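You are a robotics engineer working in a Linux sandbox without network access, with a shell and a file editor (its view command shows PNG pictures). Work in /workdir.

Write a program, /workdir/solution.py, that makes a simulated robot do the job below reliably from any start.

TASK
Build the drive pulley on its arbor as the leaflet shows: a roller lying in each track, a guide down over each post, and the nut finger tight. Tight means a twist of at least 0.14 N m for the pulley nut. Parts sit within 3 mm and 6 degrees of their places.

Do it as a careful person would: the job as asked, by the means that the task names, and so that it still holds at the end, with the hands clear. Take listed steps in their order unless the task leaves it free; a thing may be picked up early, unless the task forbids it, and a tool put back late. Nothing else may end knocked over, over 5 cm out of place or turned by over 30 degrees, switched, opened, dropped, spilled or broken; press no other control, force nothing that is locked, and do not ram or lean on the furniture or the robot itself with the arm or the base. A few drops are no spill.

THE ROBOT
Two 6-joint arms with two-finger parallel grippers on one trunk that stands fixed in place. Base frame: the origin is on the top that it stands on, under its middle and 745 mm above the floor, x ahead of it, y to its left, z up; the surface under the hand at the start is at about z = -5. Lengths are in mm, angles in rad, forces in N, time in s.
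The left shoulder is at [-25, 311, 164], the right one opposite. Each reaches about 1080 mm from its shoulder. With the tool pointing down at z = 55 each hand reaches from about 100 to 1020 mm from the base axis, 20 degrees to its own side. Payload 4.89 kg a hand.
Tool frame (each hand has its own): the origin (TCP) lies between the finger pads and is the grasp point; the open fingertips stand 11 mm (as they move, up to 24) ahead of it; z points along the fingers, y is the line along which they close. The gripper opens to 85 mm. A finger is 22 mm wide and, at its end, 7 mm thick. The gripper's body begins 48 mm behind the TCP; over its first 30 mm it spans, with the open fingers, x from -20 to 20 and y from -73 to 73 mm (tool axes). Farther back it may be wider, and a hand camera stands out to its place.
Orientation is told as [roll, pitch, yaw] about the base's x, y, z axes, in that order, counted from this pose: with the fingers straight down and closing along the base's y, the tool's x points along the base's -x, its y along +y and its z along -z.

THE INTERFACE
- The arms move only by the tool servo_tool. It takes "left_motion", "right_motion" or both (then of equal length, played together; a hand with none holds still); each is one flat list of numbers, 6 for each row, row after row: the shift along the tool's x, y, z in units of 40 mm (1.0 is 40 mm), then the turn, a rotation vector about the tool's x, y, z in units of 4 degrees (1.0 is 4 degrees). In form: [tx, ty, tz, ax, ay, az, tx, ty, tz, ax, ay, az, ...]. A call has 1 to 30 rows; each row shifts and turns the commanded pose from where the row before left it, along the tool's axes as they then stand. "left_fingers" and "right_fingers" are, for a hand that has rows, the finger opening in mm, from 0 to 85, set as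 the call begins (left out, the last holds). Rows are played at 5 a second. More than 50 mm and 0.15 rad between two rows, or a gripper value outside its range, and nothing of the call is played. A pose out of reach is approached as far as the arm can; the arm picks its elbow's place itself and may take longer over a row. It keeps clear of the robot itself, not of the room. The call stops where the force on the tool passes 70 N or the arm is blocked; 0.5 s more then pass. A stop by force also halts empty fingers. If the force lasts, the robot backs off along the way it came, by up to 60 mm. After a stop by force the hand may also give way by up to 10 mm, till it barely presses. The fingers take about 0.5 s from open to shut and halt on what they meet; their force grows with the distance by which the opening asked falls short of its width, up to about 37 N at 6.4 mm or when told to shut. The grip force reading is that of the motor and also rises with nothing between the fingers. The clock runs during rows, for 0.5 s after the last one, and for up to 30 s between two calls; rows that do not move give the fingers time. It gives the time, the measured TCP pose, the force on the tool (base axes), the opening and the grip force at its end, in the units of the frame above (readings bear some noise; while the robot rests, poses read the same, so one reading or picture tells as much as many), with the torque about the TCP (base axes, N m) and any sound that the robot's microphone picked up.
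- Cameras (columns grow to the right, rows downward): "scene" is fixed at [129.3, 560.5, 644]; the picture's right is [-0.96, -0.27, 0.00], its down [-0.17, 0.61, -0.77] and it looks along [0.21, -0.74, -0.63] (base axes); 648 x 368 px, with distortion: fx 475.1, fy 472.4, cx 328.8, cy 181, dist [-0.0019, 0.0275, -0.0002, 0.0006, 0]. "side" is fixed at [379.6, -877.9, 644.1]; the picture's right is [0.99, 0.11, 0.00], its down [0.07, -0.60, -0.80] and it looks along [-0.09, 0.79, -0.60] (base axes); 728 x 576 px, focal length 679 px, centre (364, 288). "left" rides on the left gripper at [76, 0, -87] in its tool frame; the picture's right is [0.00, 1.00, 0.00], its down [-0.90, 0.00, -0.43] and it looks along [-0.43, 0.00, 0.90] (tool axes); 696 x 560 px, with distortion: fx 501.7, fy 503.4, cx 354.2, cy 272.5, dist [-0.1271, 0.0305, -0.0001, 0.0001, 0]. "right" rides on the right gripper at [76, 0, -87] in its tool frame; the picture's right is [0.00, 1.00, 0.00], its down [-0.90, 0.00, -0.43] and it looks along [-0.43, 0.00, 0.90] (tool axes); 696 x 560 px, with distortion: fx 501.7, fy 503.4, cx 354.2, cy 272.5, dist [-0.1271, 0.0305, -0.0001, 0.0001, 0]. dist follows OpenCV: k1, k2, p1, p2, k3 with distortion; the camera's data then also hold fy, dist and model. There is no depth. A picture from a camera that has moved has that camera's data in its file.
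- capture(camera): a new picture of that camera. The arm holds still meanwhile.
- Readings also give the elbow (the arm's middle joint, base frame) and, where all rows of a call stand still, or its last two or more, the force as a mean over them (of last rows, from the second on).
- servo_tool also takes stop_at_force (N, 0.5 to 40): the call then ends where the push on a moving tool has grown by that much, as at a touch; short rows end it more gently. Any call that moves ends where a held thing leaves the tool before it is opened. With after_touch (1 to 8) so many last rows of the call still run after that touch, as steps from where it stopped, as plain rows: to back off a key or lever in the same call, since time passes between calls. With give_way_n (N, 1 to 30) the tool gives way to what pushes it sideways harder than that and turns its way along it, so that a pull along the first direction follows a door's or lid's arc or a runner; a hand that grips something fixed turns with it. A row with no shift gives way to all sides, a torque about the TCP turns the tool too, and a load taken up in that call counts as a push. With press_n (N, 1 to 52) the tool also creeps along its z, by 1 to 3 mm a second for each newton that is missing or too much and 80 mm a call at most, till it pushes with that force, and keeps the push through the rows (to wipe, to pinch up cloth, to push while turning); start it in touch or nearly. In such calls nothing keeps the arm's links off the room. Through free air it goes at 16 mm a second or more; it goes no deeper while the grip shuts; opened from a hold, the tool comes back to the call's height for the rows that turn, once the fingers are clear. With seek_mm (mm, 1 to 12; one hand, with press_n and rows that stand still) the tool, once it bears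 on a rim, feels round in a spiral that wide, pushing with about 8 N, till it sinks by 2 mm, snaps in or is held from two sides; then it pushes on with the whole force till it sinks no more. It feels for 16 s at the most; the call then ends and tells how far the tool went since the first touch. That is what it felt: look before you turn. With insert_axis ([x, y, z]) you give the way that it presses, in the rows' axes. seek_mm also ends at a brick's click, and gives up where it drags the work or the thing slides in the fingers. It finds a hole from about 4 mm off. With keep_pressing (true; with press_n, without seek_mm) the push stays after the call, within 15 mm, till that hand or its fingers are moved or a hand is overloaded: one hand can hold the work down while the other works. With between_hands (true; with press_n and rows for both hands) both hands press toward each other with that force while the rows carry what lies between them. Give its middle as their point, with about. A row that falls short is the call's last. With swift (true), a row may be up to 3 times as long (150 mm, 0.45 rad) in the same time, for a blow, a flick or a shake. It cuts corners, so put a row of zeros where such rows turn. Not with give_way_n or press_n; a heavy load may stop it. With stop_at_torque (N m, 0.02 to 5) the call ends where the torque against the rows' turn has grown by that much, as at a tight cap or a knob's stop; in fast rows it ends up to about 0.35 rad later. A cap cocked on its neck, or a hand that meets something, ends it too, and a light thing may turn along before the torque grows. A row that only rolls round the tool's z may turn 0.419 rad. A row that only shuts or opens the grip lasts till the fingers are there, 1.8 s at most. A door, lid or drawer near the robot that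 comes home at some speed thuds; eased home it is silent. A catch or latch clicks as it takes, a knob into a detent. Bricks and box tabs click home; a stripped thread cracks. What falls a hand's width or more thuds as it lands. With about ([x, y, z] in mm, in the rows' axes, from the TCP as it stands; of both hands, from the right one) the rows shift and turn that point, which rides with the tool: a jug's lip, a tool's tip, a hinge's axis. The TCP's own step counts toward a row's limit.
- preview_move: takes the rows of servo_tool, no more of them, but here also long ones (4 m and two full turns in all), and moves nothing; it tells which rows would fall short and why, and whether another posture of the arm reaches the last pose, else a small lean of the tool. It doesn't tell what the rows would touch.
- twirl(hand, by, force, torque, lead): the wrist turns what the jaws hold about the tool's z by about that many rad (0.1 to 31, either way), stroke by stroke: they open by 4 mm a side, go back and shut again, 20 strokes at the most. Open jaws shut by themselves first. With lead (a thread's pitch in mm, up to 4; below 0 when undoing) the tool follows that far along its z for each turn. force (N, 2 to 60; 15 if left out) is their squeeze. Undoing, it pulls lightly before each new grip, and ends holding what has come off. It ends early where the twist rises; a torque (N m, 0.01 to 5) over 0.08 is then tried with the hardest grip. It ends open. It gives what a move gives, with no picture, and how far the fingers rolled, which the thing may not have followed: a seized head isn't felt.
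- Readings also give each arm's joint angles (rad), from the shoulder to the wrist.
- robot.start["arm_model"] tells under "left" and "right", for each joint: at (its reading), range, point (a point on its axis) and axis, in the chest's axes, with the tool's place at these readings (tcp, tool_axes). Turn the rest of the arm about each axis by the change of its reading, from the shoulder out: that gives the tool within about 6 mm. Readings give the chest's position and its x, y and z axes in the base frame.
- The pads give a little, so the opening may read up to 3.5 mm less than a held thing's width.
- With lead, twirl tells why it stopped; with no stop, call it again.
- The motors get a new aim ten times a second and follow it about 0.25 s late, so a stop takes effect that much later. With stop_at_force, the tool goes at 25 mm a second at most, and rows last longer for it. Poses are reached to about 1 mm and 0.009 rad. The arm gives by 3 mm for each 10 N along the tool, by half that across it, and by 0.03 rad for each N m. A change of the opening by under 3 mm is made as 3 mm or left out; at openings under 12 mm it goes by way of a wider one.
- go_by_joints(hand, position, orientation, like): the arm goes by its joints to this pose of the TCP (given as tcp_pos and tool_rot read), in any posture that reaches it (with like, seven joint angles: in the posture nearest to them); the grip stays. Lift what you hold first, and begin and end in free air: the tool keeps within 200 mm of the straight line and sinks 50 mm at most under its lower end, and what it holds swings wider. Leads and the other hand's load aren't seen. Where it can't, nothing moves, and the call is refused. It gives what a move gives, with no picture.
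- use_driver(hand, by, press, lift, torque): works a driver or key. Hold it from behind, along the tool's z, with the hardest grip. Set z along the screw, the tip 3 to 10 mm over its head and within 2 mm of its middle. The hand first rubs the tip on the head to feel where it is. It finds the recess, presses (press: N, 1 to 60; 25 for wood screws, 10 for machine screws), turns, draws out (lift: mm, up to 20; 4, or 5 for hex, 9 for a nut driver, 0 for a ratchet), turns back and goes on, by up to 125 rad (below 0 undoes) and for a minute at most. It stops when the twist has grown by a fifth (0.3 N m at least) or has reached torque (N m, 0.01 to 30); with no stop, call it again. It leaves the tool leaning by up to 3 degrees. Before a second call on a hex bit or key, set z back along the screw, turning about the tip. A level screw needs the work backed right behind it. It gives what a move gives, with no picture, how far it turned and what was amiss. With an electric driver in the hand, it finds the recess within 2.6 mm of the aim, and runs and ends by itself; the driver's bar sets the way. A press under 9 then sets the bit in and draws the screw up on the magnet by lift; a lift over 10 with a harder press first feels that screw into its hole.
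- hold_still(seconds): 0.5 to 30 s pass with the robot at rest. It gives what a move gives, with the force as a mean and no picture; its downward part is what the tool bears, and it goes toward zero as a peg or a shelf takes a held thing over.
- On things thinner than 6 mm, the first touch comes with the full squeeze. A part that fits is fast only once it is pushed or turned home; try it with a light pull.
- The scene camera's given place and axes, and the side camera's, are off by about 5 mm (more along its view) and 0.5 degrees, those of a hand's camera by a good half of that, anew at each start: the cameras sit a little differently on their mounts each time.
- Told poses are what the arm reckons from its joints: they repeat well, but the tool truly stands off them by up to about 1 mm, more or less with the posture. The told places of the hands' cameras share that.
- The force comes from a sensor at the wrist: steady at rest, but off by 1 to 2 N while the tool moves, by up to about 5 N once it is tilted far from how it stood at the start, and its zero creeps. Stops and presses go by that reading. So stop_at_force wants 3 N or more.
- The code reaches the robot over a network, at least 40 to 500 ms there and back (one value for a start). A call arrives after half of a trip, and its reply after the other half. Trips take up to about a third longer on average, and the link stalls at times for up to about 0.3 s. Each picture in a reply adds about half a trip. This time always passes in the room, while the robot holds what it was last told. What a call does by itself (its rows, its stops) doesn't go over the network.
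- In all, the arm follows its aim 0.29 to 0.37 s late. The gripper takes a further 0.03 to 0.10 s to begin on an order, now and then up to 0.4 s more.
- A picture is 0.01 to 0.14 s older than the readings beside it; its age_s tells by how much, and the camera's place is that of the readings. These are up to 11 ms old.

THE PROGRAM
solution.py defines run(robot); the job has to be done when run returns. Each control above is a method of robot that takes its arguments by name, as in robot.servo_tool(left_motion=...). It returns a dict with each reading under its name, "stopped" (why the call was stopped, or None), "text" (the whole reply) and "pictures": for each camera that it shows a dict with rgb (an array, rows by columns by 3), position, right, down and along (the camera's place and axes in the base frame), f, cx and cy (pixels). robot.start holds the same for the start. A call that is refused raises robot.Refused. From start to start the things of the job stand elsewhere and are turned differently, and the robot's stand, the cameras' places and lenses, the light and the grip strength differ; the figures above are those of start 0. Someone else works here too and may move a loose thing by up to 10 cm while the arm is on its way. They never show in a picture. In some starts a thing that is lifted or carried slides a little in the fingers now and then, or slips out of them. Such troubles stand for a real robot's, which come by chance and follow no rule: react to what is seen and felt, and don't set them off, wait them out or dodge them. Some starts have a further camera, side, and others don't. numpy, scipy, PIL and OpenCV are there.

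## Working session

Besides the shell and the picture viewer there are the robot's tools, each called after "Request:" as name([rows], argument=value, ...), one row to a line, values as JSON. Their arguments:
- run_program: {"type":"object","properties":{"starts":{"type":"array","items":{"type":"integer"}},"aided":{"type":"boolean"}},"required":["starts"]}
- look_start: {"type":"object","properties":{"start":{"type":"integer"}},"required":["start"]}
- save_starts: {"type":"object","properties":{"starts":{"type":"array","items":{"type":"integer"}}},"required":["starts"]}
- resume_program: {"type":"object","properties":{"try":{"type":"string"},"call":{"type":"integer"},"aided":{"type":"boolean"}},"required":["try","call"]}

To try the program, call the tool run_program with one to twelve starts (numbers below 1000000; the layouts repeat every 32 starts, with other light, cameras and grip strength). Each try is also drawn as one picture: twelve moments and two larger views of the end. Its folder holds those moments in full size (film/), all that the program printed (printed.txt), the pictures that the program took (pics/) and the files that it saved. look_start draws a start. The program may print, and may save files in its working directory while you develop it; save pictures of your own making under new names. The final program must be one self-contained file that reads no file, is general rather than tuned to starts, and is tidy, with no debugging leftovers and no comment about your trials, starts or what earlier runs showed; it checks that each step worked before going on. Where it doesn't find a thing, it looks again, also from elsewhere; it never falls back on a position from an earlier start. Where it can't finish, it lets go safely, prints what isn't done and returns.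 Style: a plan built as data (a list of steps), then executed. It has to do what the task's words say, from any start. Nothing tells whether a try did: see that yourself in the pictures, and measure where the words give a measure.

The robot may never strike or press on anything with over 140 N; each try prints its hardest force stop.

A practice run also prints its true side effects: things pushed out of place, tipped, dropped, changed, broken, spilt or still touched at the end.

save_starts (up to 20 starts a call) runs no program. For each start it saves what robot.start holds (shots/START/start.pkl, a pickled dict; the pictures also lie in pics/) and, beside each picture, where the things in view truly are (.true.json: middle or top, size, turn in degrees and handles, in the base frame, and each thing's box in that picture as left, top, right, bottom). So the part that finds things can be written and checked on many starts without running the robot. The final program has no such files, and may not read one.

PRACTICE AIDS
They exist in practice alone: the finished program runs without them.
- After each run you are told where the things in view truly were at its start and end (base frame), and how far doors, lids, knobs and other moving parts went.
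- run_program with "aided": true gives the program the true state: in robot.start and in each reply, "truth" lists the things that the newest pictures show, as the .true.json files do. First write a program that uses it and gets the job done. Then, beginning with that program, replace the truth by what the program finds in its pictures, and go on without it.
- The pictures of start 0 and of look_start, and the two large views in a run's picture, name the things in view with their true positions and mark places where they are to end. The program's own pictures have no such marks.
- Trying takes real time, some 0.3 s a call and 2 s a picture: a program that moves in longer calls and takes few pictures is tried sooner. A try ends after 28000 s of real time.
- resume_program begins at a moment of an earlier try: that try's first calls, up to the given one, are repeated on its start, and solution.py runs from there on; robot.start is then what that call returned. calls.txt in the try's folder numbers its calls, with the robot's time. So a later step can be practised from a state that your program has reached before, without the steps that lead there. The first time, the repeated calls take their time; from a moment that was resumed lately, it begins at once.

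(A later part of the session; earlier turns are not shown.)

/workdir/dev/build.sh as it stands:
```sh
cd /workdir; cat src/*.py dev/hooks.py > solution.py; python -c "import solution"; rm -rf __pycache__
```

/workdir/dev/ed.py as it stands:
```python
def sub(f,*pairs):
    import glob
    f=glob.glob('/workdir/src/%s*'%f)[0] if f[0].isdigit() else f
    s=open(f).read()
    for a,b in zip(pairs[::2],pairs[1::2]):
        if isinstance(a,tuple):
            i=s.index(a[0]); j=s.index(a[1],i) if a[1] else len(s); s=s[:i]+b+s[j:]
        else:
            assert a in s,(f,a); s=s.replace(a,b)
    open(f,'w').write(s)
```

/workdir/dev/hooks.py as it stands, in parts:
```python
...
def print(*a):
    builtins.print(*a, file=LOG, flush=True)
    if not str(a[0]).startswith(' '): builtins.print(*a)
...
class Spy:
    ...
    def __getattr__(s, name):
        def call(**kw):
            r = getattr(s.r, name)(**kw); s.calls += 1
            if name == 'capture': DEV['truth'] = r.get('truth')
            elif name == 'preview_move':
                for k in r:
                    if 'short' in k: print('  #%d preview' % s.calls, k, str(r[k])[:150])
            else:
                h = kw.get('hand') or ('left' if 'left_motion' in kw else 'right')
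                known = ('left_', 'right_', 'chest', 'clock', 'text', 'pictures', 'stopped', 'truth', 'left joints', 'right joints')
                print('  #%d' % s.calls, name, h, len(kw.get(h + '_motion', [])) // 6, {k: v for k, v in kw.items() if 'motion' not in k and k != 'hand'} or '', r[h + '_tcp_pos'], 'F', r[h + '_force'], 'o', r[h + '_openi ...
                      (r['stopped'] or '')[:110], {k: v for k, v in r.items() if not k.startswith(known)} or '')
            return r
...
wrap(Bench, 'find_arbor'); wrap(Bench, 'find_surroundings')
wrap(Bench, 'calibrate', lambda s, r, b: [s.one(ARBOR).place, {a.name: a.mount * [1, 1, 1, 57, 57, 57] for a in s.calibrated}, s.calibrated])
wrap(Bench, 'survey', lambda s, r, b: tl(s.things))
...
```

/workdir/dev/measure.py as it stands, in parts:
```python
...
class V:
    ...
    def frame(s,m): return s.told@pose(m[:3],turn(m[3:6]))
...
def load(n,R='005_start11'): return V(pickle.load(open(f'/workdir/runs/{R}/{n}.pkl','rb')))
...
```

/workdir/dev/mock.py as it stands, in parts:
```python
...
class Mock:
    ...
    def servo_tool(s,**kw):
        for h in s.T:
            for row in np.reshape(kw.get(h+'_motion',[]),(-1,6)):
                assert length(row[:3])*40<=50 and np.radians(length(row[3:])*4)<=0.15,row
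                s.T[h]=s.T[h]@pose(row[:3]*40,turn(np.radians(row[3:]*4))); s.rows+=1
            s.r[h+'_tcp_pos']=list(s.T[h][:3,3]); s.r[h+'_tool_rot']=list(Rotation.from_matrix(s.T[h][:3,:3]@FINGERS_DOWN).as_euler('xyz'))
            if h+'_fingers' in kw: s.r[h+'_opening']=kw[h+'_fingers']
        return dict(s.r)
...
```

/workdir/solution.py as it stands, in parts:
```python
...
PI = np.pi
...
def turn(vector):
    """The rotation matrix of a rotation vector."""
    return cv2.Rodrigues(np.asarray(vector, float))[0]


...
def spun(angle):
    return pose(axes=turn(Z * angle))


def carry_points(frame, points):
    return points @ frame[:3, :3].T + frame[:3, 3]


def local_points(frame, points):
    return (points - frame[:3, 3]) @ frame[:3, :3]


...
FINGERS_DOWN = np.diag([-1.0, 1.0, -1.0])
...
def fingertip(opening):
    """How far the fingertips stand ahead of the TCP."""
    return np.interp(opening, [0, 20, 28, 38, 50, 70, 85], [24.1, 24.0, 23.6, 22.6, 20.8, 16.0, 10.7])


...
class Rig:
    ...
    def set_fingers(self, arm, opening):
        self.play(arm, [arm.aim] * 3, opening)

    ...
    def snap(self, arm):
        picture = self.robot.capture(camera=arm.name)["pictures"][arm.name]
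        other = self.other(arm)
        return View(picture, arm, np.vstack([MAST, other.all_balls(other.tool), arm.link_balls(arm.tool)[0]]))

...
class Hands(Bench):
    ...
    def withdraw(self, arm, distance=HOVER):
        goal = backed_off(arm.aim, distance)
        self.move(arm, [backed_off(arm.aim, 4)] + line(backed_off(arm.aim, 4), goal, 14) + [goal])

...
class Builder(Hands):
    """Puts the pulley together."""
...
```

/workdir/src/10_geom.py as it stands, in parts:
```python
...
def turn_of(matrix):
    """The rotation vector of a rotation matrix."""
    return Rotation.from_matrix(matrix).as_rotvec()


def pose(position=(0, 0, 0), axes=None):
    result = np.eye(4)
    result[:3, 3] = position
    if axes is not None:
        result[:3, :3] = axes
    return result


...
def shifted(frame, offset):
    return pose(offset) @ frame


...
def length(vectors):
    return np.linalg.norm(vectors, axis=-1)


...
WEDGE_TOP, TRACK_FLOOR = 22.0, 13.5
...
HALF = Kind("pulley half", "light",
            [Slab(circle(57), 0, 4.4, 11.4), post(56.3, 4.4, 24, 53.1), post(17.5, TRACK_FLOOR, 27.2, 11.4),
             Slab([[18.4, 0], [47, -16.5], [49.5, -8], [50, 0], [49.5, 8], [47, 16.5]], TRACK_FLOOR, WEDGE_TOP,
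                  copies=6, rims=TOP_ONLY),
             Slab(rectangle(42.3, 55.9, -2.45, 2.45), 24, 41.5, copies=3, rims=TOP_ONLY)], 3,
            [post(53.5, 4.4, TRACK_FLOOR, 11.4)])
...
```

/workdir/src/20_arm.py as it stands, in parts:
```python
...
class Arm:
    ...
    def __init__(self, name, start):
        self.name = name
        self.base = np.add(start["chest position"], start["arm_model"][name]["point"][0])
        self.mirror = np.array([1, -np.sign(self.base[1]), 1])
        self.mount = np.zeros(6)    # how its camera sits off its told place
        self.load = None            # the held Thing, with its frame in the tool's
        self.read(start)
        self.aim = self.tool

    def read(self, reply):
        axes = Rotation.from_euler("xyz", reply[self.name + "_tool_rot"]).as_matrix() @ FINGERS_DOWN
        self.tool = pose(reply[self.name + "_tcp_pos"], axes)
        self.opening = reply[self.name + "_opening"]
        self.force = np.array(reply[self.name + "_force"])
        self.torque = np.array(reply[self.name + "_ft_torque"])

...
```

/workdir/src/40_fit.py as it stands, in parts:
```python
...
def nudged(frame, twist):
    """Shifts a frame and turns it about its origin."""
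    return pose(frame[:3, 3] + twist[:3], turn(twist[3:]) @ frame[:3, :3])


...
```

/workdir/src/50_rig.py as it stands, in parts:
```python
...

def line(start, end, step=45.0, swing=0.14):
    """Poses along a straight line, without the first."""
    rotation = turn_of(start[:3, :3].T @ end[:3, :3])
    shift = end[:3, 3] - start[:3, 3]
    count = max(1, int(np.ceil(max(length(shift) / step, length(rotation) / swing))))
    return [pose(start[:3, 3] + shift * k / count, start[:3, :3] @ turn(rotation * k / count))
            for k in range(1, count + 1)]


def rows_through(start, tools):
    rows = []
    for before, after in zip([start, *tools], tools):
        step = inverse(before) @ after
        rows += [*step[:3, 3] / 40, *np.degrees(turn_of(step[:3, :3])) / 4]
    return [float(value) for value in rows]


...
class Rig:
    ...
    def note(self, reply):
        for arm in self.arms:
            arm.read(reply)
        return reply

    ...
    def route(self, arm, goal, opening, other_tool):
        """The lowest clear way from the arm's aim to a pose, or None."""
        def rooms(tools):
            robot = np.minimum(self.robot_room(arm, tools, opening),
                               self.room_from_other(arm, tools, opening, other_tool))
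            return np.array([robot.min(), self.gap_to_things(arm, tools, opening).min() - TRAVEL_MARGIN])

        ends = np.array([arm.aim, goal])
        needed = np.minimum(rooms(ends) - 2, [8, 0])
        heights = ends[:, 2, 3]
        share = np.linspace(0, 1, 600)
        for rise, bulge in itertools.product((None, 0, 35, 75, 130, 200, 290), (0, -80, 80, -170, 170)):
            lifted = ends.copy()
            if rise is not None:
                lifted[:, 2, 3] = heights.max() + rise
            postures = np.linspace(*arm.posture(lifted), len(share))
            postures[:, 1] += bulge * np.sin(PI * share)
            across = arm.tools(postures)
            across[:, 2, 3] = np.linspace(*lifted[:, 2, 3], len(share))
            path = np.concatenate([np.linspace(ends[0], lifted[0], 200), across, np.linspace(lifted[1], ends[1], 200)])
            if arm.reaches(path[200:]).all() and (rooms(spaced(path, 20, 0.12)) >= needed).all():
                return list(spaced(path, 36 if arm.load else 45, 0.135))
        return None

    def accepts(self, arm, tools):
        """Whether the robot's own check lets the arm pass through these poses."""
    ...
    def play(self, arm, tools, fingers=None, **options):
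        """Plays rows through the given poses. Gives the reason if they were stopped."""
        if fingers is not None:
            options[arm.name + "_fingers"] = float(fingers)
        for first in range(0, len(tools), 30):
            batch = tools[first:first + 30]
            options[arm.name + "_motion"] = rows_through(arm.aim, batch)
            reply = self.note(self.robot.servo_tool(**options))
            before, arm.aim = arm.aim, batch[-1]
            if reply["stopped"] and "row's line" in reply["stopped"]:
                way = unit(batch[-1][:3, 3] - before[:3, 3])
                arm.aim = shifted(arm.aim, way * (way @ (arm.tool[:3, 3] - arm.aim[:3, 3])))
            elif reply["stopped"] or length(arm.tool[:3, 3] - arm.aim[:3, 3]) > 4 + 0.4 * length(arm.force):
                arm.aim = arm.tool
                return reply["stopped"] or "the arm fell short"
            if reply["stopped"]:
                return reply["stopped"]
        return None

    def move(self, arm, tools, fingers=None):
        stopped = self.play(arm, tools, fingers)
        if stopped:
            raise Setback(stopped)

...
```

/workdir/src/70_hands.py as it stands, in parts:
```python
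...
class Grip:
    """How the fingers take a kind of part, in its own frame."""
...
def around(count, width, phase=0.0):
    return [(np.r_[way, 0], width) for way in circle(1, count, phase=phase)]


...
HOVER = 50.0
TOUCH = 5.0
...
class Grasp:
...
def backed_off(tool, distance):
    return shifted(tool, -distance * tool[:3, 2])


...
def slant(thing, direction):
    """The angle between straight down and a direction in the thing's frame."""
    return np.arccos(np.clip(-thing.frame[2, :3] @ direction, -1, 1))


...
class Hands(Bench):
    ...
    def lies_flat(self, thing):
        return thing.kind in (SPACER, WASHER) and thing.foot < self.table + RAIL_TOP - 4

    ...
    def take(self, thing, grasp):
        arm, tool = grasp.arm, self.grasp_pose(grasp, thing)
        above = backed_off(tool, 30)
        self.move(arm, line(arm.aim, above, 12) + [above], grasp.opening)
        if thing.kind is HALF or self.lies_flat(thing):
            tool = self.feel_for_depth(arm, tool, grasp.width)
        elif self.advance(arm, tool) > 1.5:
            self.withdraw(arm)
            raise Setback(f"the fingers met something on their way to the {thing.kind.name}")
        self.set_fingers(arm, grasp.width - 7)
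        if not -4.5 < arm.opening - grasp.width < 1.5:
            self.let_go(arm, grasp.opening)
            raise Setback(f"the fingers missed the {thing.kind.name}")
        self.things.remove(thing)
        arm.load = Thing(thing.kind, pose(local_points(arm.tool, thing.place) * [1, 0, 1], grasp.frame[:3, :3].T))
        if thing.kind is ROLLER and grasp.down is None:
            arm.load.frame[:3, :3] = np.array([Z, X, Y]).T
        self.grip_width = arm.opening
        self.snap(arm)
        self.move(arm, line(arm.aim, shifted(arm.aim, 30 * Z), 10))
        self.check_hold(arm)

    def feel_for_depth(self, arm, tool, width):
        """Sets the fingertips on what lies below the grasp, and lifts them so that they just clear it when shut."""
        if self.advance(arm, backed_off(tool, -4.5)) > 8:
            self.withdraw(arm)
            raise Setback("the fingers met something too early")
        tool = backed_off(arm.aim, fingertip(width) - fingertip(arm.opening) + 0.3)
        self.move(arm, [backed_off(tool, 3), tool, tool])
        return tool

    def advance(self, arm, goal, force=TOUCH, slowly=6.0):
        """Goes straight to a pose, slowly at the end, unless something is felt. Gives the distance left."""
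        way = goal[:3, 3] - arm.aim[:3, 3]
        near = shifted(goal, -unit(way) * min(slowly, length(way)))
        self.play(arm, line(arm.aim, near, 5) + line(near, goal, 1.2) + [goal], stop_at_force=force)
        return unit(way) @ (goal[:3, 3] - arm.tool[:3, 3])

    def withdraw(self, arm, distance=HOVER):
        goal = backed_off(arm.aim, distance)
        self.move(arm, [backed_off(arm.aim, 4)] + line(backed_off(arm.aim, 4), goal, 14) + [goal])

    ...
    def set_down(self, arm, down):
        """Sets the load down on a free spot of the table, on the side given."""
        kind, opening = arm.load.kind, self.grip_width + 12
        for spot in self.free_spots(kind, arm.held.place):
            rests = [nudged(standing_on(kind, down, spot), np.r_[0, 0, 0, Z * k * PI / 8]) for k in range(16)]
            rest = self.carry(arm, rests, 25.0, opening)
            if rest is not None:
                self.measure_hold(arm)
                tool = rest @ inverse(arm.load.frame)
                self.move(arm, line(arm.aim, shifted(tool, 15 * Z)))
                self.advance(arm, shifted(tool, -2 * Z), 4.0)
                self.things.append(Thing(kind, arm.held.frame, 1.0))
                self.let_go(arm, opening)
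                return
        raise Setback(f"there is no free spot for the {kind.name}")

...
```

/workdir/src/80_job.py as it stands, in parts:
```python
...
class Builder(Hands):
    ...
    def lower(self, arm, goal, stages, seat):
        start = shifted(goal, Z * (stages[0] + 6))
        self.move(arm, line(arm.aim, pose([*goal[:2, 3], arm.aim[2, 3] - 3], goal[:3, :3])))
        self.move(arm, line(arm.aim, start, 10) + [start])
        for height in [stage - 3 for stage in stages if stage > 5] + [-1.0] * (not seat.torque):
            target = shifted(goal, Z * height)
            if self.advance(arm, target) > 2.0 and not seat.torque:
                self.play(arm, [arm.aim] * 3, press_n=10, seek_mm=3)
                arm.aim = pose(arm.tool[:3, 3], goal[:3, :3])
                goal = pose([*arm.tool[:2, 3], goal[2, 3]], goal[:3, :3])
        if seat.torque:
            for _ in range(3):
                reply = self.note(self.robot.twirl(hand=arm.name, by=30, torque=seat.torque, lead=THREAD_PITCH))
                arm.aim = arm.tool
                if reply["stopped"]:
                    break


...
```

Request:
run_program(starts=[2], aided=true)

```text
start 2: the program ran to its end; ended at 38 s after 22 calls; force stops 0; side effects: none; picture: runs/011_start2/film.png
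truly, at the start (base frame, mm): black spacer ring middle [449.0, -179.0, 18.0], turned -82.0 degrees; steel bush middle [405.0, -288.0, 16.0], turned -146.0 degrees; pulley half middle [185.0, 49.0, 20.0], turned -1.0 degrees; ramp plate middle [422.0, 116.0, 5.0], turned -83.0 degrees; pulley washer middle [456.0, -228.0, 18.0], turned -82.0 degrees; roller weight middle [274.0, -64.0, 9.0], turned -70.0 degrees; roller weight middle [539.0, -103.0, 9.0], turned 21.0 degrees; roller weight middle [225.0, -64.0, 9.0], turned 4.0 degrees; roller weight middle [163.0, -65.0, 9.0], turned 126.0 degrees; roller weight middle [463.0, -84.0, 9.0], turned 71.0 degrees; roller weight middle [164.0, -225.0, 9.0], turned -90.0 degrees; nylon guide middle [522.0, 92.0, 7.0], turned 74.0 degrees; nylon guide middle [330.0, 42.0, 7.0], turned -158.0 degrees; nylon guide middle [418.0, -446.0, 7.0], turned -166.0 degrees; pulley nut middle [296.0, 201.0, 5.0], turned 136.0 degrees; leaflet middle [691.0, 22.0, 132.0], turned -78.0 degrees
truly, at the end (base frame, mm): black spacer ring middle [449.0, -179.0, 18.0], turned -82.0 degrees; steel bush middle [405.0, -288.0, 16.0], turned -146.0 degrees; pulley half middle [185.0, 49.0, 20.0], turned -1.0 degrees; ramp plate middle [422.0, 116.0, 5.0], turned -83.0 degrees; pulley washer middle [456.0, -228.0, 18.0], turned -82.0 degrees; roller weight middle [274.0, -64.0, 9.0], turned -70.0 degrees; roller weight middle [539.0, -103.0, 9.0], turned 21.0 degrees; roller weight middle [225.0, -64.0, 9.0], turned 4.0 degrees; roller weight middle [163.0, -65.0, 9.0], turned 126.0 degrees; roller weight middle [463.0, -84.0, 9.0], turned 71.0 degrees; roller weight middle [164.0, -225.0, 9.0], turned -90.0 degrees; nylon guide middle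 [522.0, 92.0, 7.0], turned 74.0 degrees; nylon guide middle [330.0, 42.0, 7.0], turned -158.0 degrees; nylon guide middle [418.0, -446.0, 7.0], turned -166.0 degrees; pulley nut middle [296.0, 201.0, 5.0], turned 136.0 degrees; roller board middle [327.0, -254.0, 5.0], turned -83.0 degrees
[ 488.3 -276.3  353.6] err [0.1 0.2 0. ] [0. 0. 0.] 
[ 380. -300.  200.] err [-0.2 -0.1  0. ] [2. 0. 0.] 
[ 380. -300.  200.] err [ 0.   0.  -0.3] [ 2.  2. -1.] 
[ 380. -300.  200.] err [ 0.  -0.2  0.1] [-1.  2. -4.] 
[ 380. -200.  150.] err [-0.5  0.4 -0.3] [-3.  1. -4.] 
[ 380. -200.  150.] err [-0.4  0.2 -0.2] [-1.  2. -4.] 
[ 380.5 -200.   147. ] err [-0.1 -0.4 -0.1] [-1.  2. -4.] 
[ 380.5 -200.   130. ] err [-0.1 -0.3  0.4] [-1.  2. -4.] 
[ 380.  -200.5  127. ] err [ 0.1 -1.   0.1] [-1.  2. -4.] 
[ 380.  -200.5  110. ] err [ 0.  -0.8  0. ] [-1.  2. -4.] 
[ 380.  -200.5  150. ] err [-0.4 -0.5 -0.2] [-1.  2. -4.] 
[ 380.  -200.5  147. ] err [-0.1 -0.6 -0.3] [-1.  2. -2.] 
[ 380.  -200.5  144. ] err [-0.1 -0.9 -0.3] [-1.  1. -0.] 
[ 380.  -200.5  141. ] err [ 0.  -0.8 -0.5] [-1.  2. -1.] 
[ 385. -200.  141.] err [ 0.1  0.  -0.6] [-1.  2. -1.] 
[ 380. -200.  141.] err [ 0.4  0.  -0.5] [-1.  2. -1.] 
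[ 380. -205.  141.] err [ 0.1 -0.6  0.3] [-1.  2. -1.] 
[ 380. -200.  141.] err [ 0.2 -0.3  0. ] [-1.  2. -1.] 
[ 380. -200.  131.] err [ 0.3 -0.3 -0.1] [-1.  2. -1.] 
[ 380. -200.  125.] err [ 0.3 -0.2  0.4] [-1.  2. -1.] 
[ 380. -200.  119.] err [ 0.3 -0.3  0.3] [-1.  2. -1.] 
[ 380. -200.  113.] err [ 0.2 -0.2 -0.3] [-1.  2. -1.]
```

```bash
cd /workdir/dev && python - <<'E'
from ed import sub
sub('20',"        self.aim = self.tool\n","")
sub('50',("            options[arm.name + \"_motion\"] = rows_through","        return None\n\n    def move"),'''            options[arm.name + "_motion"] = rows_through(arm.tool, batch)
            reply = self.note(self.robot.servo_tool(**options))
            if reply["stopped"] or length(arm.tool[:3, 3] - batch[-1][:3, 3]) > 9:
                return reply["stopped"] or "the arm fell short"
''',"from the arm's aim to a pose","to a pose","36 if arm.load else 45, 0.135","34 if arm.load else 39, 0.13","step=45.0, swing=0.14","step=40.0, swing=0.13")
sub('70',("    def advance","    def withdraw"),'''    def advance(self, arm, goal, way=-Z, force=TOUCH):
        """Goes to a pose along a line, slowly at the end, unless something is felt. Gives the distance left."""
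        distance = way @ (goal - arm.tool)[:3, 3]
        marks = [mark for mark in [*np.arange(distance - 2.5, 8, -5), 6, 4.8, 3.6, 2.3] if mark < distance - 1]
        self.play(arm, [shifted(goal, -mark * way) for mark in marks + [0, 0]], stop_at_force=force)
        return way @ (goal - arm.tool)[:3, 3]

''',"self.advance(arm, tool) > 1.5","self.advance(arm, tool, tool[:3, 2]) > 1.5","backed_off(tool, -4.5)) > 8","backed_off(tool, -4.5), tool[:3, 2]) > 8",
"shifted(tool, -2 * Z), 4.0)","shifted(tool, -2 * Z), force=4.0)","-3.2),","-2.5),")
sub('80',("        start = shifted(goal","        if seat.torque:"),'''        self.move(arm, line(arm.aim, pose([*goal[:2, 3], arm.aim[2, 3] - 3], goal[:3, :3])))
        for stage in stages:
            self.advance(arm, shifted(goal, Z * (stage + 5)))
            if self.advance(arm, shifted(goal, Z * (stage - 4))) > 1.5 and not seat.torque:
                self.play(arm, [arm.aim] * 3, press_n=10, seek_mm=3)
        if not seat.torque:
            self.advance(arm, shifted(arm.tool, Z * (goal[2, 3] - arm.tool[2, 3] - 1.5)))
''')
sub('hooks.py',"(r['stopped'] or '')[:110]","(r['stopped'] or '').replace('the force on the tool changed by as much as was asked','TOUCH').split('; the commanded')[0][:200]","s.calibrated])","list(s.calibrated.values())])")
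E
sed -i 's/\.aim\b/.tool/g' ../src/*.py; sh build.sh
```

```text
(no output)
```

Request:
run_program(starts=[2], aided=true)

```text
start 2: the program ran to its end; ended at 222 s after 137 calls; force stops 1, the hardest at 70 N; side effects: none; picture: runs/012_start2/film.png
truly, at the start (base frame, mm): black spacer ring middle [449.0, -179.0, 18.0], turned -82.0 degrees; steel bush middle [405.0, -288.0, 16.0], turned -146.0 degrees; pulley half middle [185.0, 49.0, 20.0], turned -1.0 degrees; ramp plate middle [422.0, 116.0, 5.0], turned -83.0 degrees; pulley washer middle [456.0, -228.0, 18.0], turned -82.0 degrees; roller weight middle [274.0, -64.0, 9.0], turned -70.0 degrees; roller weight middle [539.0, -103.0, 9.0], turned 21.0 degrees; roller weight middle [225.0, -64.0, 9.0], turned 4.0 degrees; roller weight middle [163.0, -65.0, 9.0], turned 126.0 degrees; roller weight middle [463.0, -84.0, 9.0], turned 71.0 degrees; roller weight middle [164.0, -225.0, 9.0], turned -90.0 degrees; nylon guide middle [522.0, 92.0, 7.0], turned 74.0 degrees; nylon guide middle [330.0, 42.0, 7.0], turned -158.0 degrees; nylon guide middle [418.0, -446.0, 7.0], turned -166.0 degrees; pulley nut middle [296.0, 201.0, 5.0], turned 136.0 degrees; leaflet middle [691.0, 22.0, 132.0], turned -78.0 degrees
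truly, at the end (base frame, mm): black spacer ring middle [368.0, -57.0, 30.0], turned 165.0 degrees; steel bush middle [368.0, -57.0, 49.0], turned -108.0 degrees; pulley half middle [185.0, 50.0, 20.0], turned -1.0 degrees; ramp plate middle [422.0, 116.0, 5.0], turned -83.0 degrees; pulley washer middle [456.0, -228.0, 18.0], turned -82.0 degrees; roller weight middle [274.0, -64.0, 9.0], turned -70.0 degrees; roller weight middle [539.0, -103.0, 9.0], turned 21.0 degrees; roller weight middle [225.0, -64.0, 9.0], turned 4.0 degrees; roller weight middle [163.0, -65.0, 9.0], turned 126.0 degrees; roller weight middle [463.0, -84.0, 9.0], turned 71.0 degrees; roller weight middle [164.0, -225.0, 9.0], turned -90.0 degrees; nylon guide middle [522.0, 92.0, 7.0], turned 74.0 degrees; nylon guide middle [330.0, 42.0, 7.0], turned -158.0 degrees; nylon guide middle [418.0, -446.0, 7.0], turned -166.0 degrees; pulley nut middle [296.0, 201.0, 5.0], turned 136.0 degrees; roller board middle [327.0, -254.0, 5.0], turned -83.0 degrees
! #137 v34 take: the fingers missed the pulley half
Could not put the pulley half over the bush: the fingers missed the pulley half.
cpu 33 views 34 calls 137
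```

```bash
cd /workdir && sed -n '/> survey/,$p' runs/012_start2/log.txt | grep -v '> s[tu]' | sed 's/servo_tool //; s/stopped in row//; s/(right hand)//; s/_fingers//' | cut -c1-220 | tail -62
```

```text
 > reach_for cpu 0.6 black spacer ring [ 448.35 -178.09   18.08] moved [0.03 0.1  2.93] [ 0.  -0.   0.8] foot 18.1 ('right', np.float64(0.3), 52, None)
  #84 right 3 {'right': 52.0} [448.7, -177.8, 68.0] F [-0.6, 0.2, -0.1] o 51.9 t 136.5  
  #85 right 10 {'stop_at_force': 5.0} [448.7, -178.3, 38.0] F [-0.5, -0.4, -0.2] o 51.9 t 139.4  
  #86 right 3 {'right': 31.0} [448.7, -178.2, 38.0] F [-0.6, -0.3, 0.0] o 37.5 t 141.8  
  view 25 right take eye [ 515. -218.  126.]
  #88 right 3  [448.5, -178.2, 68.2] F [-0.2, -0.1, -1.2] o 37.5 t 143.5  
 > take cpu 0.0
  #90 right 19  [366.9, -57.2, 132.6] F [-0.2, -0.2, -1.0] o 37.5 t 148.4  
  view 26 right measure_hold eye [ 305. -102.  221.]
 > measure_hold cpu 0.0 [0.73 0.24 0.  ] [-0.   0.   0.1]
 > measure_stack cpu 0.0 arbor [-0.17 -0.09  0.  ] -0.1
  #92 right 1  [367.2, -56.2, 129.3] F [-0.3, -0.1, -0.8] o 37.5 t 149.8  
  #93 right 5 {'stop_at_force': 5.0} [368.0, -57.2, 122.4] F [-0.1, -0.1, -0.5] o 37.5 t 151.7  
  #94 right 6 {'stop_at_force': 5.0} [368.4, -56.8, 113.3] F [-0.2, -0.4, -0.2] o 37.5 t 153.7  
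  #95 right 6 {'stop_at_force': 5.0} [367.3, -57.5, 104.7] F [-0.3, -0.3, -0.5] o 37.5 t 155.8  
  #96 right 6 {'stop_at_force': 5.0} [367.6, -56.5, 95.4] F [-0.1, 0.1, -0.5] o 37.5 t 157.8  
  #97 right 14 {'stop_at_force': 5.0} [368.1, -56.1, 51.3] F [-0.6, 0.1, 0.5] o 37.5 t 161.4  14 : TOUCH 
 > lower cpu 0.0 off goal [0.34 0.78 0.44]
  #98 right 3 {'right': 47.5} [368.0, -56.1, 51.3] F [-0.7, 0.0, -0.2] o 47.7 t 163.1  
  #99 right 8  [367.7, -56.7, 138.0] F [-0.5, -0.1, -0.8] o 47.7 t 165.6  
  view 27 right mount eye [ 306. -102.  226.]
 > mount cpu 3.2 black spacer ring ==============================
  #102 right 9 {'right': 85.0} [435.3, -286.9, 154.3] F [0.9, 0.8, 0.9] o 85.2 t 168.7  
  view 28 right mount eye [ 404. -285.  267.]
  #105 right 7 {'right': 36.0} [404.9, -287.8, 89.5] F [-0.2, -0.3, -0.1] o 36.0 t 173.1  
  view 29 right reach_for eye [ 328. -286.  178.]
 > reach_for cpu 0.8 steel bush [ 404.35 -287.7    16.13] moved [-0.12  0.44  0.66] [-0.2  0.9  0.1] foot 0.5 ('right', np.float64(0.1), 36, None)
  #108 right 3 {'right': 36.0} [404.4, -288.8, 70.3] F [-0.4, 0.2, -0.4] o 36.0 t 175.3  
  #109 right 10 {'stop_at_force': 5.0} [404.2, -287.1, 39.9] F [-0.5, -0.2, -0.2] o 36.0 t 178.2  
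  #110 right 3 {'right': 15.0} [404.2, -287.0, 39.9] F [-0.7, 0.2, 0.0] o 21.9 t 180.5  
  view 30 right take eye [ 328. -285.  128.]
  #112 right 4  [404.0, -287.0, 70.0] F [-0.3, 0.0, -1.4] o 21.9 t 182.5  
 > take cpu 0.0
  #114 right 12  [367.9, -57.5, 153.3] F [-0.7, -0.3, -0.8] o 21.9 t 186.0  
  view 31 right measure_hold eye [ 305. -103.  241.]
 > measure_hold cpu 0.0 [ 0.5  -0.14  0.  ] [ 0.   0.  -0.2]
 > measure_stack cpu 0.0 arbor [-0.14  0.08  0.  ] -0.0
  #116 right 1  [367.4, -56.5, 150.8] F [-0.3, 0.1, -1.2] o 21.9 t 187.6  
  #117 right 6 {'stop_at_force': 5.0} [367.4, -56.4, 141.7] F [-0.5, 0.0, -1.2] o 21.9 t 189.7  
  #118 right 6 {'stop_at_force': 5.0} [367.3, -57.0, 132.5] F [-0.3, 0.3, -0.9] o 21.9 t 191.7  
  #119 right 6 {'stop_at_force': 5.0} [366.4, -56.2, 124.4] F [0.0, -0.1, -1.0] o 21.9 t 193.8  
  #120 right 6 {'stop_at_force': 5.0} [367.3, -56.6, 114.4] F [-0.7, -0.4, -0.9] o 21.9 t 195.8  
  #121 right 13 {'stop_at_force': 5.0} [367.3, -57.0, 72.6] F [0.4, 0.0, 0.4] o 21.9 t 199.3  
 > lower cpu 0.0 off goal [ 0.03 -0.42 -0.82]
  #122 right 3 {'right': 31.9} [367.4, -57.0, 72.5] F [-0.2, 0.2, -0.3] o 32.1 t 200.9  
  #123 right 8  [367.6, -56.6, 155.7] F [-0.5, -0.1, -0.9] o 32.1 t 203.4  
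  view 32 right mount eye [ 305. -101.  244.]
 > mount cpu 2.4 steel bush ==============================
  #126 right 9 {'right': 85.0} [200.2, 78.1, 137.3] F [0.2, -0.3, -0.6] o 85.2 t 206.5  
  view 33 right mount eye [183.  51. 249.]
  #129 right 6 {'right': 49.0} [184.6, 49.0, 95.3] F [-0.3, 0.1, -0.2] o 49.2 t 209.9  
  view 34 right reach_for eye [144. -16. 184.]
 > reach_for cpu 0.5 pulley half [184.8   49.42  -0.49] moved [-0.02  0.01 -0.06] [ 0.  -0.   0.2] foot 1.1 ('right', np.float64(0.1), 49, None)
  #132 right 3 {'right': 49.0} [185.0, 49.1, 73.9] F [-0.6, 0.1, -0.3] o 49.2 t 212.1  
  #133 right 11 {'stop_at_force': 5.0} [184.6, 50.1, 43.6] F [-0.2, -0.2, 0.9] o 49.2 t 215.1  11 : TOUCH 
  #134 right 3  [184.5, 50.1, 46.1] F [-0.6, 0.3, -0.5] o 49.2 t 216.5  
  #135 right 3 {'right': 28.0} [184.7, 49.8, 49.4] F [-0.5, 0.0, 0.0] o 29.1 t 218.3  3 : the force on the tool passed its limit at 70 N (the readings are from after the stop) {'stops so far': '1, the hardest at 70 N'}
  #136 right 3 {'right': 49.0} [184.8, 49.9, 49.7] F [-0.6, 0.1, -0.2] o 49.2 t 219.9  {'stops so far': '1, the hardest at 70 N'}
  #137 right 6  [184.6, 50.0, 99.3] F [-0.4, 0.0, -1.2] o 49.2 t 222.0  {'stops so far': '1, the hardest at 70 N'}
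! #137 v34 take: the fingers missed the pulley half
Could not put the pulley half over the bush: the fingers missed the pulley half.
cpu 33 views 34 calls 137
```

```bash
cd /workdir/dev && cat > e3.py <<'E'
def run(robot):
    robot.start.setdefault('arm_model',pickle.load(open('/workdir/shots/2/start.pkl','rb'))['arm_model']) if 'arm_model' not in robot.start else 0
    g=Builder(robot); a=g.arms[0]
    def go(dz,n=1,**k):
        r=g.note(robot.servo_tool(right_motion=[0,0,dz/40/n,0,0,0]*n+[0]*12,**k))
        print(dz,k,a.tool[:3,3],a.force,a.torque,a.opening,r['right_finger_force'],(r['stopped'] or '')[:400])
    go(-3); go(0,right_fingers=40); go(5,5,stop_at_force=4); g.snap(a); go(-1.5); go(0,right_fingers=37); go(0,right_fingers=34);  go(0,right_fingers=31); go(0,right_fingers=28); g.snap(a); go(-20,4); g.snap(a)
E
cd ..; cat src/*.py dev/hooks.py dev/e3.py > solution.py
```

```text
(no output)
```

Request:
resume_program(try="012_start2", call=133, aided=true)

```text
start 2: the program ran to its end; ended at 232 s after 12 calls; force stops 0; side effects: none; picture: runs/013_start2/film.png
truly, at the start (base frame, mm): black spacer ring middle [449.0, -179.0, 18.0], turned -82.0 degrees; steel bush middle [405.0, -288.0, 16.0], turned -146.0 degrees; pulley half middle [185.0, 49.0, 20.0], turned -1.0 degrees; ramp plate middle [422.0, 116.0, 5.0], turned -83.0 degrees; pulley washer middle [456.0, -228.0, 18.0], turned -82.0 degrees; roller weight middle [274.0, -64.0, 9.0], turned -70.0 degrees; roller weight middle [539.0, -103.0, 9.0], turned 21.0 degrees; roller weight middle [225.0, -64.0, 9.0], turned 4.0 degrees; roller weight middle [163.0, -65.0, 9.0], turned 126.0 degrees; roller weight middle [463.0, -84.0, 9.0], turned 71.0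 degrees; roller weight middle [164.0, -225.0, 9.0], turned -90.0 degrees; nylon guide middle [522.0, 92.0, 7.0], turned 74.0 degrees; nylon guide middle [330.0, 42.0, 7.0], turned -158.0 degrees; nylon guide middle [418.0, -446.0, 7.0], turned -166.0 degrees; pulley nut middle [296.0, 201.0, 5.0], turned 136.0 degrees; leaflet middle [691.0, 22.0, 132.0], turned -78.0 degrees
truly, at the end (base frame, mm): black spacer ring middle [368.0, -57.0, 30.0], turned 165.0 degrees; steel bush middle [368.0, -57.0, 49.0], turned -108.0 degrees; pulley half middle [185.0, 49.0, 20.0], turned -1.0 degrees; ramp plate middle [422.0, 116.0, 5.0], turned -83.0 degrees; pulley washer middle [456.0, -228.0, 18.0], turned -82.0 degrees; roller weight middle [274.0, -64.0, 9.0], turned -70.0 degrees; roller weight middle [539.0, -103.0, 9.0], turned 21.0 degrees; roller weight middle [225.0, -64.0, 9.0], turned 4.0 degrees; roller weight middle [163.0, -65.0, 9.0], turned 126.0 degrees; roller weight middle [463.0, -84.0, 9.0], turned 71.0 degrees; roller weight middle [164.0, -225.0, 9.0], turned -90.0 degrees; nylon guide middle [522.0, 92.0, 7.0], turned 74.0 degrees; nylon guide middle [330.0, 42.0, 7.0], turned -158.0 degrees; nylon guide middle [418.0, -446.0, 7.0], turned -166.0 degrees; pulley nut middle [296.0, 201.0, 5.0], turned 136.0 degrees; roller board middle [327.0, -254.0, 5.0], turned -83.0 degrees
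-3 {} [184.4  50.3  46.5] [-0.7  0.4 -0.7] [-0.05 -0.08  0.  ] 49.2 0.0 
0 {'right_fingers': 40} [184.4  50.3  46.5] [-0.7  0.2 -0.5] [-0.02 -0.09  0.  ] 40.5 0.1 
5 {'stop_at_force': 4} [184.6  50.   45.1] [-0.7  0.2 -0.1] [ 0.   -0.08  0.  ] 40.5 0.1 stopped in row 4 (right hand): the force on the tool changed by as much as was asked; the commanded pose now lies on the row's line, as far along as the tool got
-1.5 {} [184.6  50.1  46.9] [-0.4  0.  -0.4] [ 0.02 -0.05  0.01] 40.5 0.1 
0 {'right_fingers': 37} [184.6  50.   46.9] [-0.3  0.1 -0.2] [ 0.   -0.03  0.  ] 37.2 0.0 
0 {'right_fingers': 34} [184.6  50.   47.9] [-0.3 -0.6  2.6] [-0.02 -0.12  0.  ] 34.5 0.1 
0 {'right_fingers': 31} [184.4  50.3  48.9] [-1.  -1.1  6.9] [-0.11 -0.12  0.  ] 31.2 0.6 
0 {'right_fingers': 28} [184.4  50.3  49.2] [-1.4 -0.8  7.6] [-0.09 -0.03  0.  ] 28.5 0.0 
-20 {} [184.4  50.3  66.7] [-0.8  0.3 -0.7] [-0.02 -0.09  0.  ] 28.5 0.0
```

```bash
cd /workdir/dev && cat > e3.py <<'E'
def run(robot):
    g=Builder(robot); a=g.arms[0]; H=pose([184.8,49.4,-1.5])@spun(np.radians(-1))
    g.withdraw(a,40)
    def probe(name,x,y,yaw,op,tilt=0):
        T=lambda z:H@pose([x,y,z],turn(Z*yaw)@FINGERS_DOWN@turn(Y*tilt))@pose([0,0,-fingertip(op)])
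        g.move(a,line(a.tool,T(55))+[T(55)]*2,op); g.advance(a,T(-5),force=4)
        print(name,local_points(H,carry_points(a.tool,Z*fingertip(a.opening))),a.opening,a.force)
    for args in (('table',0,-80,PI,14),('hub',0,0,PI,24),('wedge42',0,0,PI,42),('wedge42b',0,0,PI+PI/6,42),('wedge55',0,0,PI,55),('rim',55,0,PI,6)):
        probe(*args[:3],args[3]-PI/2,args[4]); g.move(a,line(a.tool,pose([*a.tool[:2,3],80],a.tool[:3,:3])))
    for tilt in(0.5,):
        probe('tilt',0,5,PI/2,43,-tilt); g.snap(a)
        g.move(a,[shifted(a.tool,Z*2)]*2); g.set_fingers(a,28); print(a.tool[:3,3],a.opening,a.force); g.snap(a)
        g.move(a,line(a.tool,shifted(a.tool,Z*30),10)); print(a.tool[:3,3],a.opening,a.force,a.torque); g.snap(a)
E
cd ..; cat src/*.py dev/hooks.py dev/e3.py > solution.py
```

```text
(no output)
```

Request:
resume_program(try="012_start2", call=133, aided=true)

```text
start 2: the program ran to its end; ended at 262 s after 27 calls; force stops 0; side effects: va pulley is still touched; picture: runs/014_start2/film.png
truly, at the start (base frame, mm): black spacer ring middle [449.0, -179.0, 18.0], turned -82.0 degrees; steel bush middle [405.0, -288.0, 16.0], turned -146.0 degrees; pulley half middle [185.0, 49.0, 20.0], turned -1.0 degrees; ramp plate middle [422.0, 116.0, 5.0], turned -83.0 degrees; pulley washer middle [456.0, -228.0, 18.0], turned -82.0 degrees; roller weight middle [274.0, -64.0, 9.0], turned -70.0 degrees; roller weight middle [539.0, -103.0, 9.0], turned 21.0 degrees; roller weight middle [225.0, -64.0, 9.0], turned 4.0 degrees; roller weight middle [163.0, -65.0, 9.0], turned 126.0 degrees; roller weight middle [463.0, -84.0, 9.0], turned 71.0 degrees; roller weight middle [164.0, -225.0, 9.0], turned -90.0 degrees; nylon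 guide middle [522.0, 92.0, 7.0], turned 74.0 degrees; nylon guide middle [330.0, 42.0, 7.0], turned -158.0 degrees; nylon guide middle [418.0, -446.0, 7.0], turned -166.0 degrees; pulley nut middle [296.0, 201.0, 5.0], turned 136.0 degrees; leaflet middle [691.0, 22.0, 132.0], turned -78.0 degrees
truly, at the end (base frame, mm): black spacer ring middle [368.0, -57.0, 30.0], turned 165.0 degrees; steel bush middle [368.0, -57.0, 49.0], turned -108.0 degrees; pulley half middle [185.0, 49.0, 50.0], turned -1.0 degrees; ramp plate middle [422.0, 116.0, 5.0], turned -83.0 degrees; pulley washer middle [456.0, -228.0, 18.0], turned -82.0 degrees; roller weight middle [274.0, -64.0, 9.0], turned -70.0 degrees; roller weight middle [539.0, -103.0, 9.0], turned 21.0 degrees; roller weight middle [225.0, -64.0, 9.0], turned 4.0 degrees; roller weight middle [163.0, -65.0, 9.0], turned 126.0 degrees; roller weight middle [463.0, -84.0, 9.0], turned 71.0 degrees; roller weight middle [164.0, -225.0, 9.0], turned -90.0 degrees; nylon guide middle [522.0, 92.0, 7.0], turned 74.0 degrees; nylon guide middle [330.0, 42.0, 7.0], turned -158.0 degrees; nylon guide middle [418.0, -446.0, 7.0], turned -166.0 degrees; pulley nut middle [296.0, 201.0, 5.0], turned 136.0 degrees; roller board middle [327.0, -254.0, 5.0], turned -83.0 degrees
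table [  0.2  -80.28   0.57] 14.4 [-0.2  0.2  0.2]
hub [ 0.66 -0.49 27.22] 24.3 [-0.6  0.8  0.3]
wedge42 [-0.37  0.27 24.25] 42.3 [-1.3  0.2  1.4]
wedge42b [ 0.02  0.26 24.35] 42.3 [-0.8  0.   0.7]
wedge55 [ 0.1  -0.04 24.35] 55.2 [0.1 0.1 0.7]
rim [55.71 -0.08 22.24] 7.2 [-1.4  0.2  1.1]
tilt [ 0.21  4.87 21.5 ] 42.9 [-0.1 -0.5  1.7]
[184.8  43.6  41.4] 34.8 [-0.5  0.8  0.3]
[184.6  43.6  71.1] 34.8 [-0.1  0.7 -3.3] [-0.16  0.05 -0.04]
```

```bash
cd /workdir/dev && python - <<'E'
from ed import sub
sub('40',('def nudged','def fit'),'')
sub('10','def spun(','''def nudged(frame, twist):
    """Shifts a frame and turns it about its origin."""
    return pose(frame[:3, 3] + twist[:3], turn(twist[3:]) @ frame[:3, :3])


def spun(''')
sub('20',"        self.read(start)\n","        self.read(start)\n        self.aim = self.tool        # the commanded pose\n",
"    @property\n    def held",'''    def reckon_aim(self, intended):
        """The tool rests a little off the commanded pose, which is therefore not told by one reading."""
        offset = np.r_[(intended - self.tool)[:3, 3], turn_of(intended[:3, :3] @ self.tool[:3, :3].T)]
        self.aim = nudged(self.tool, 0.8 * np.clip(offset, -SLOP, SLOP))

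    @property
    def held''',"WIDE_OPEN = 85.0\n","WIDE_OPEN = 85.0\nSLOP = np.repeat([0.7, 0.006], 3)\n","across * 0.85, [0, 3.3, 6.6]","across, [0, 3.5, 7]","[0, 6.8]","[0, 7]")
sub('50',"rows_through(arm.tool, batch)\n            reply = self.note(self.robot.servo_tool(**options))\n","rows_through(arm.aim, batch)\n            reply = self.note(self.robot.servo_tool(**options))\n            arm.reckon_aim(batch[-1])\n",
"[arm.tool] * 3","[arm.aim] * 3","rows_through(arm.tool, tools)","rows_through(arm.aim, tools)")
sub('70',"    reversible: bool = True\n","    reversible: bool = True\n    leans: tuple = (0.0,)    # leaning lets a corner of each finger dip into a gap\n",
"Grip(around(12, 35), WEDGE_TOP + 0.3, reversible=False)","Grip(around(6, 35, PI / 6), 23.3, reversible=False, leans=(-0.55, 0.55))","17)], 0.8,","17)], 2.0,",
('def pinch','def backed_off'),'''def pinch(closing, approach, width, tips):
    """The tool's frame with the middle of its fingertips at a point."""
    return pose(tips - approach * fingertip(width), np.array([np.cross(closing, approach), closing, approach]).T)


''',("        for approach in approaches:","\n\ndef shifting"),'''        for straight, lean in itertools.product(approaches, grip.leans):
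            approach = turn(closing * lean) @ straight
            tips = 11 * lean * np.cross(closing, straight) - grip.tips * straight
            if slant(thing, approach) < 0.85:
                yield Grasp(arm, pinch(closing, approach, width, tips), width, 4 * slant(thing, straight))
''',"""                for tips in (-4.5, -1.0, 2.5) if thing.kind.topples else (grip.tips,):
                    yield Grasp(arm, pinch(closing, approach, width, tips), width, cost + 0.4 * tips, down)""","""                for depth in (4.5, 1.5, -1.0, -3.5):
                    yield Grasp(arm, pinch(closing, approach, width, depth * approach), width, cost - depth / 2, down)""",
"    for closing, width in grip.closings + grip.others:","    for closing, width in grip.closings + grip.others if thing.kind.topples else []:",
"if thing.kind is HALF or self.lies_flat(thing):","if self.lies_flat(thing):")
sub('80',"[arm.tool] * 3","[arm.aim] * 3","arm.tool = arm.tool","arm.aim = arm.tool")
sub('70',("    def withdraw","    def let_go"),'''    def withdraw(self, arm, distance=HOVER):
        self.move(arm, [backed_off(arm.aim, back) for back in [3, *np.arange(10, distance - 3, 14), distance, distance]])

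''')
E
sh build.sh; cat > lg.sh <<'E'
sed -n '/> survey/,$p' /workdir/runs/$1/log.txt | grep -v '> s[tu]' | sed 's/servo_tool //; s/stopped in row//; s/(right hand)//; s/(left hand)//; s/_fingers//; s/stop_at_force/saf/; s/np.float64//g' | cut -c1-${2:-200}
E
```

```text
(no output)
```

Request:
run_program(starts=[2], aided=true)

```text
start 2: the program ran to its end; ended at 712 s after 365 calls; force stops 0; side effects: none; picture: runs/015_start2/film.png
truly, at the start (base frame, mm): black spacer ring middle [449.0, -179.0, 18.0], turned -82.0 degrees; steel bush middle [405.0, -288.0, 16.0], turned -146.0 degrees; pulley half middle [185.0, 49.0, 20.0], turned -1.0 degrees; ramp plate middle [422.0, 116.0, 5.0], turned -83.0 degrees; pulley washer middle [456.0, -228.0, 18.0], turned -82.0 degrees; roller weight middle [274.0, -64.0, 9.0], turned -70.0 degrees; roller weight middle [539.0, -103.0, 9.0], turned 21.0 degrees; roller weight middle [225.0, -64.0, 9.0], turned 4.0 degrees; roller weight middle [163.0, -65.0, 9.0], turned 126.0 degrees; roller weight middle [463.0, -84.0, 9.0], turned 71.0 degrees; roller weight middle [164.0, -225.0, 9.0], turned -90.0 degrees; nylon guide middle [522.0, 92.0, 7.0], turned 74.0 degrees; nylon guide middle [330.0, 42.0, 7.0], turned -158.0 degrees; nylon guide middle [418.0, -446.0, 7.0], turned -166.0 degrees; pulley nut middle [296.0, 201.0, 5.0], turned 136.0 degrees; leaflet middle [691.0, 22.0, 132.0], turned -78.0 degrees
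truly, at the end (base frame, mm): black spacer ring middle [368.0, -57.0, 30.0], turned 165.0 degrees; steel bush middle [368.0, -57.0, 49.0], turned -107.0 degrees; pulley half middle [369.0, -58.0, 72.0], turned -52.0 degrees; ramp plate middle [367.0, -56.0, 90.0], turned -171.0 degrees; pulley washer middle [456.0, -228.0, 18.0], turned -82.0 degrees; roller weight middle [352.0, -36.0, 75.0], turned -141.0 degrees; roller weight middle [386.0, -79.0, 72.0], turned 39.0 degrees; roller weight middle [379.0, -33.0, 74.0], turned -22.0 degrees; roller weight middle [342.0, -62.0, 75.0], turned 98.0 degrees; roller weight middle [359.0, -84.0, 74.0], turned 158.0 degrees; roller weight middle [396.0, -53.0, 72.0], turned -82.0 degrees; nylon guide middle [408.0, -73.0, 83.0], turned -22.0 degrees; nylon guide middle [330.0, 42.0, 7.0], turned -158.0 degrees; nylon guide middle [418.0, -446.0, 7.0], turned -166.0 degrees; pulley nut middle [296.0, 201.0, 5.0], turned 136.0 degrees; roller board middle [327.0, -254.0, 5.0], turned -83.0 degrees
! #365 v79 take: the fingers met something on their way to the nylon guide
Could not push a guide down over post 2: the fingers met something on their way to the nylon guide.
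cpu 54 views 79 calls 365
```

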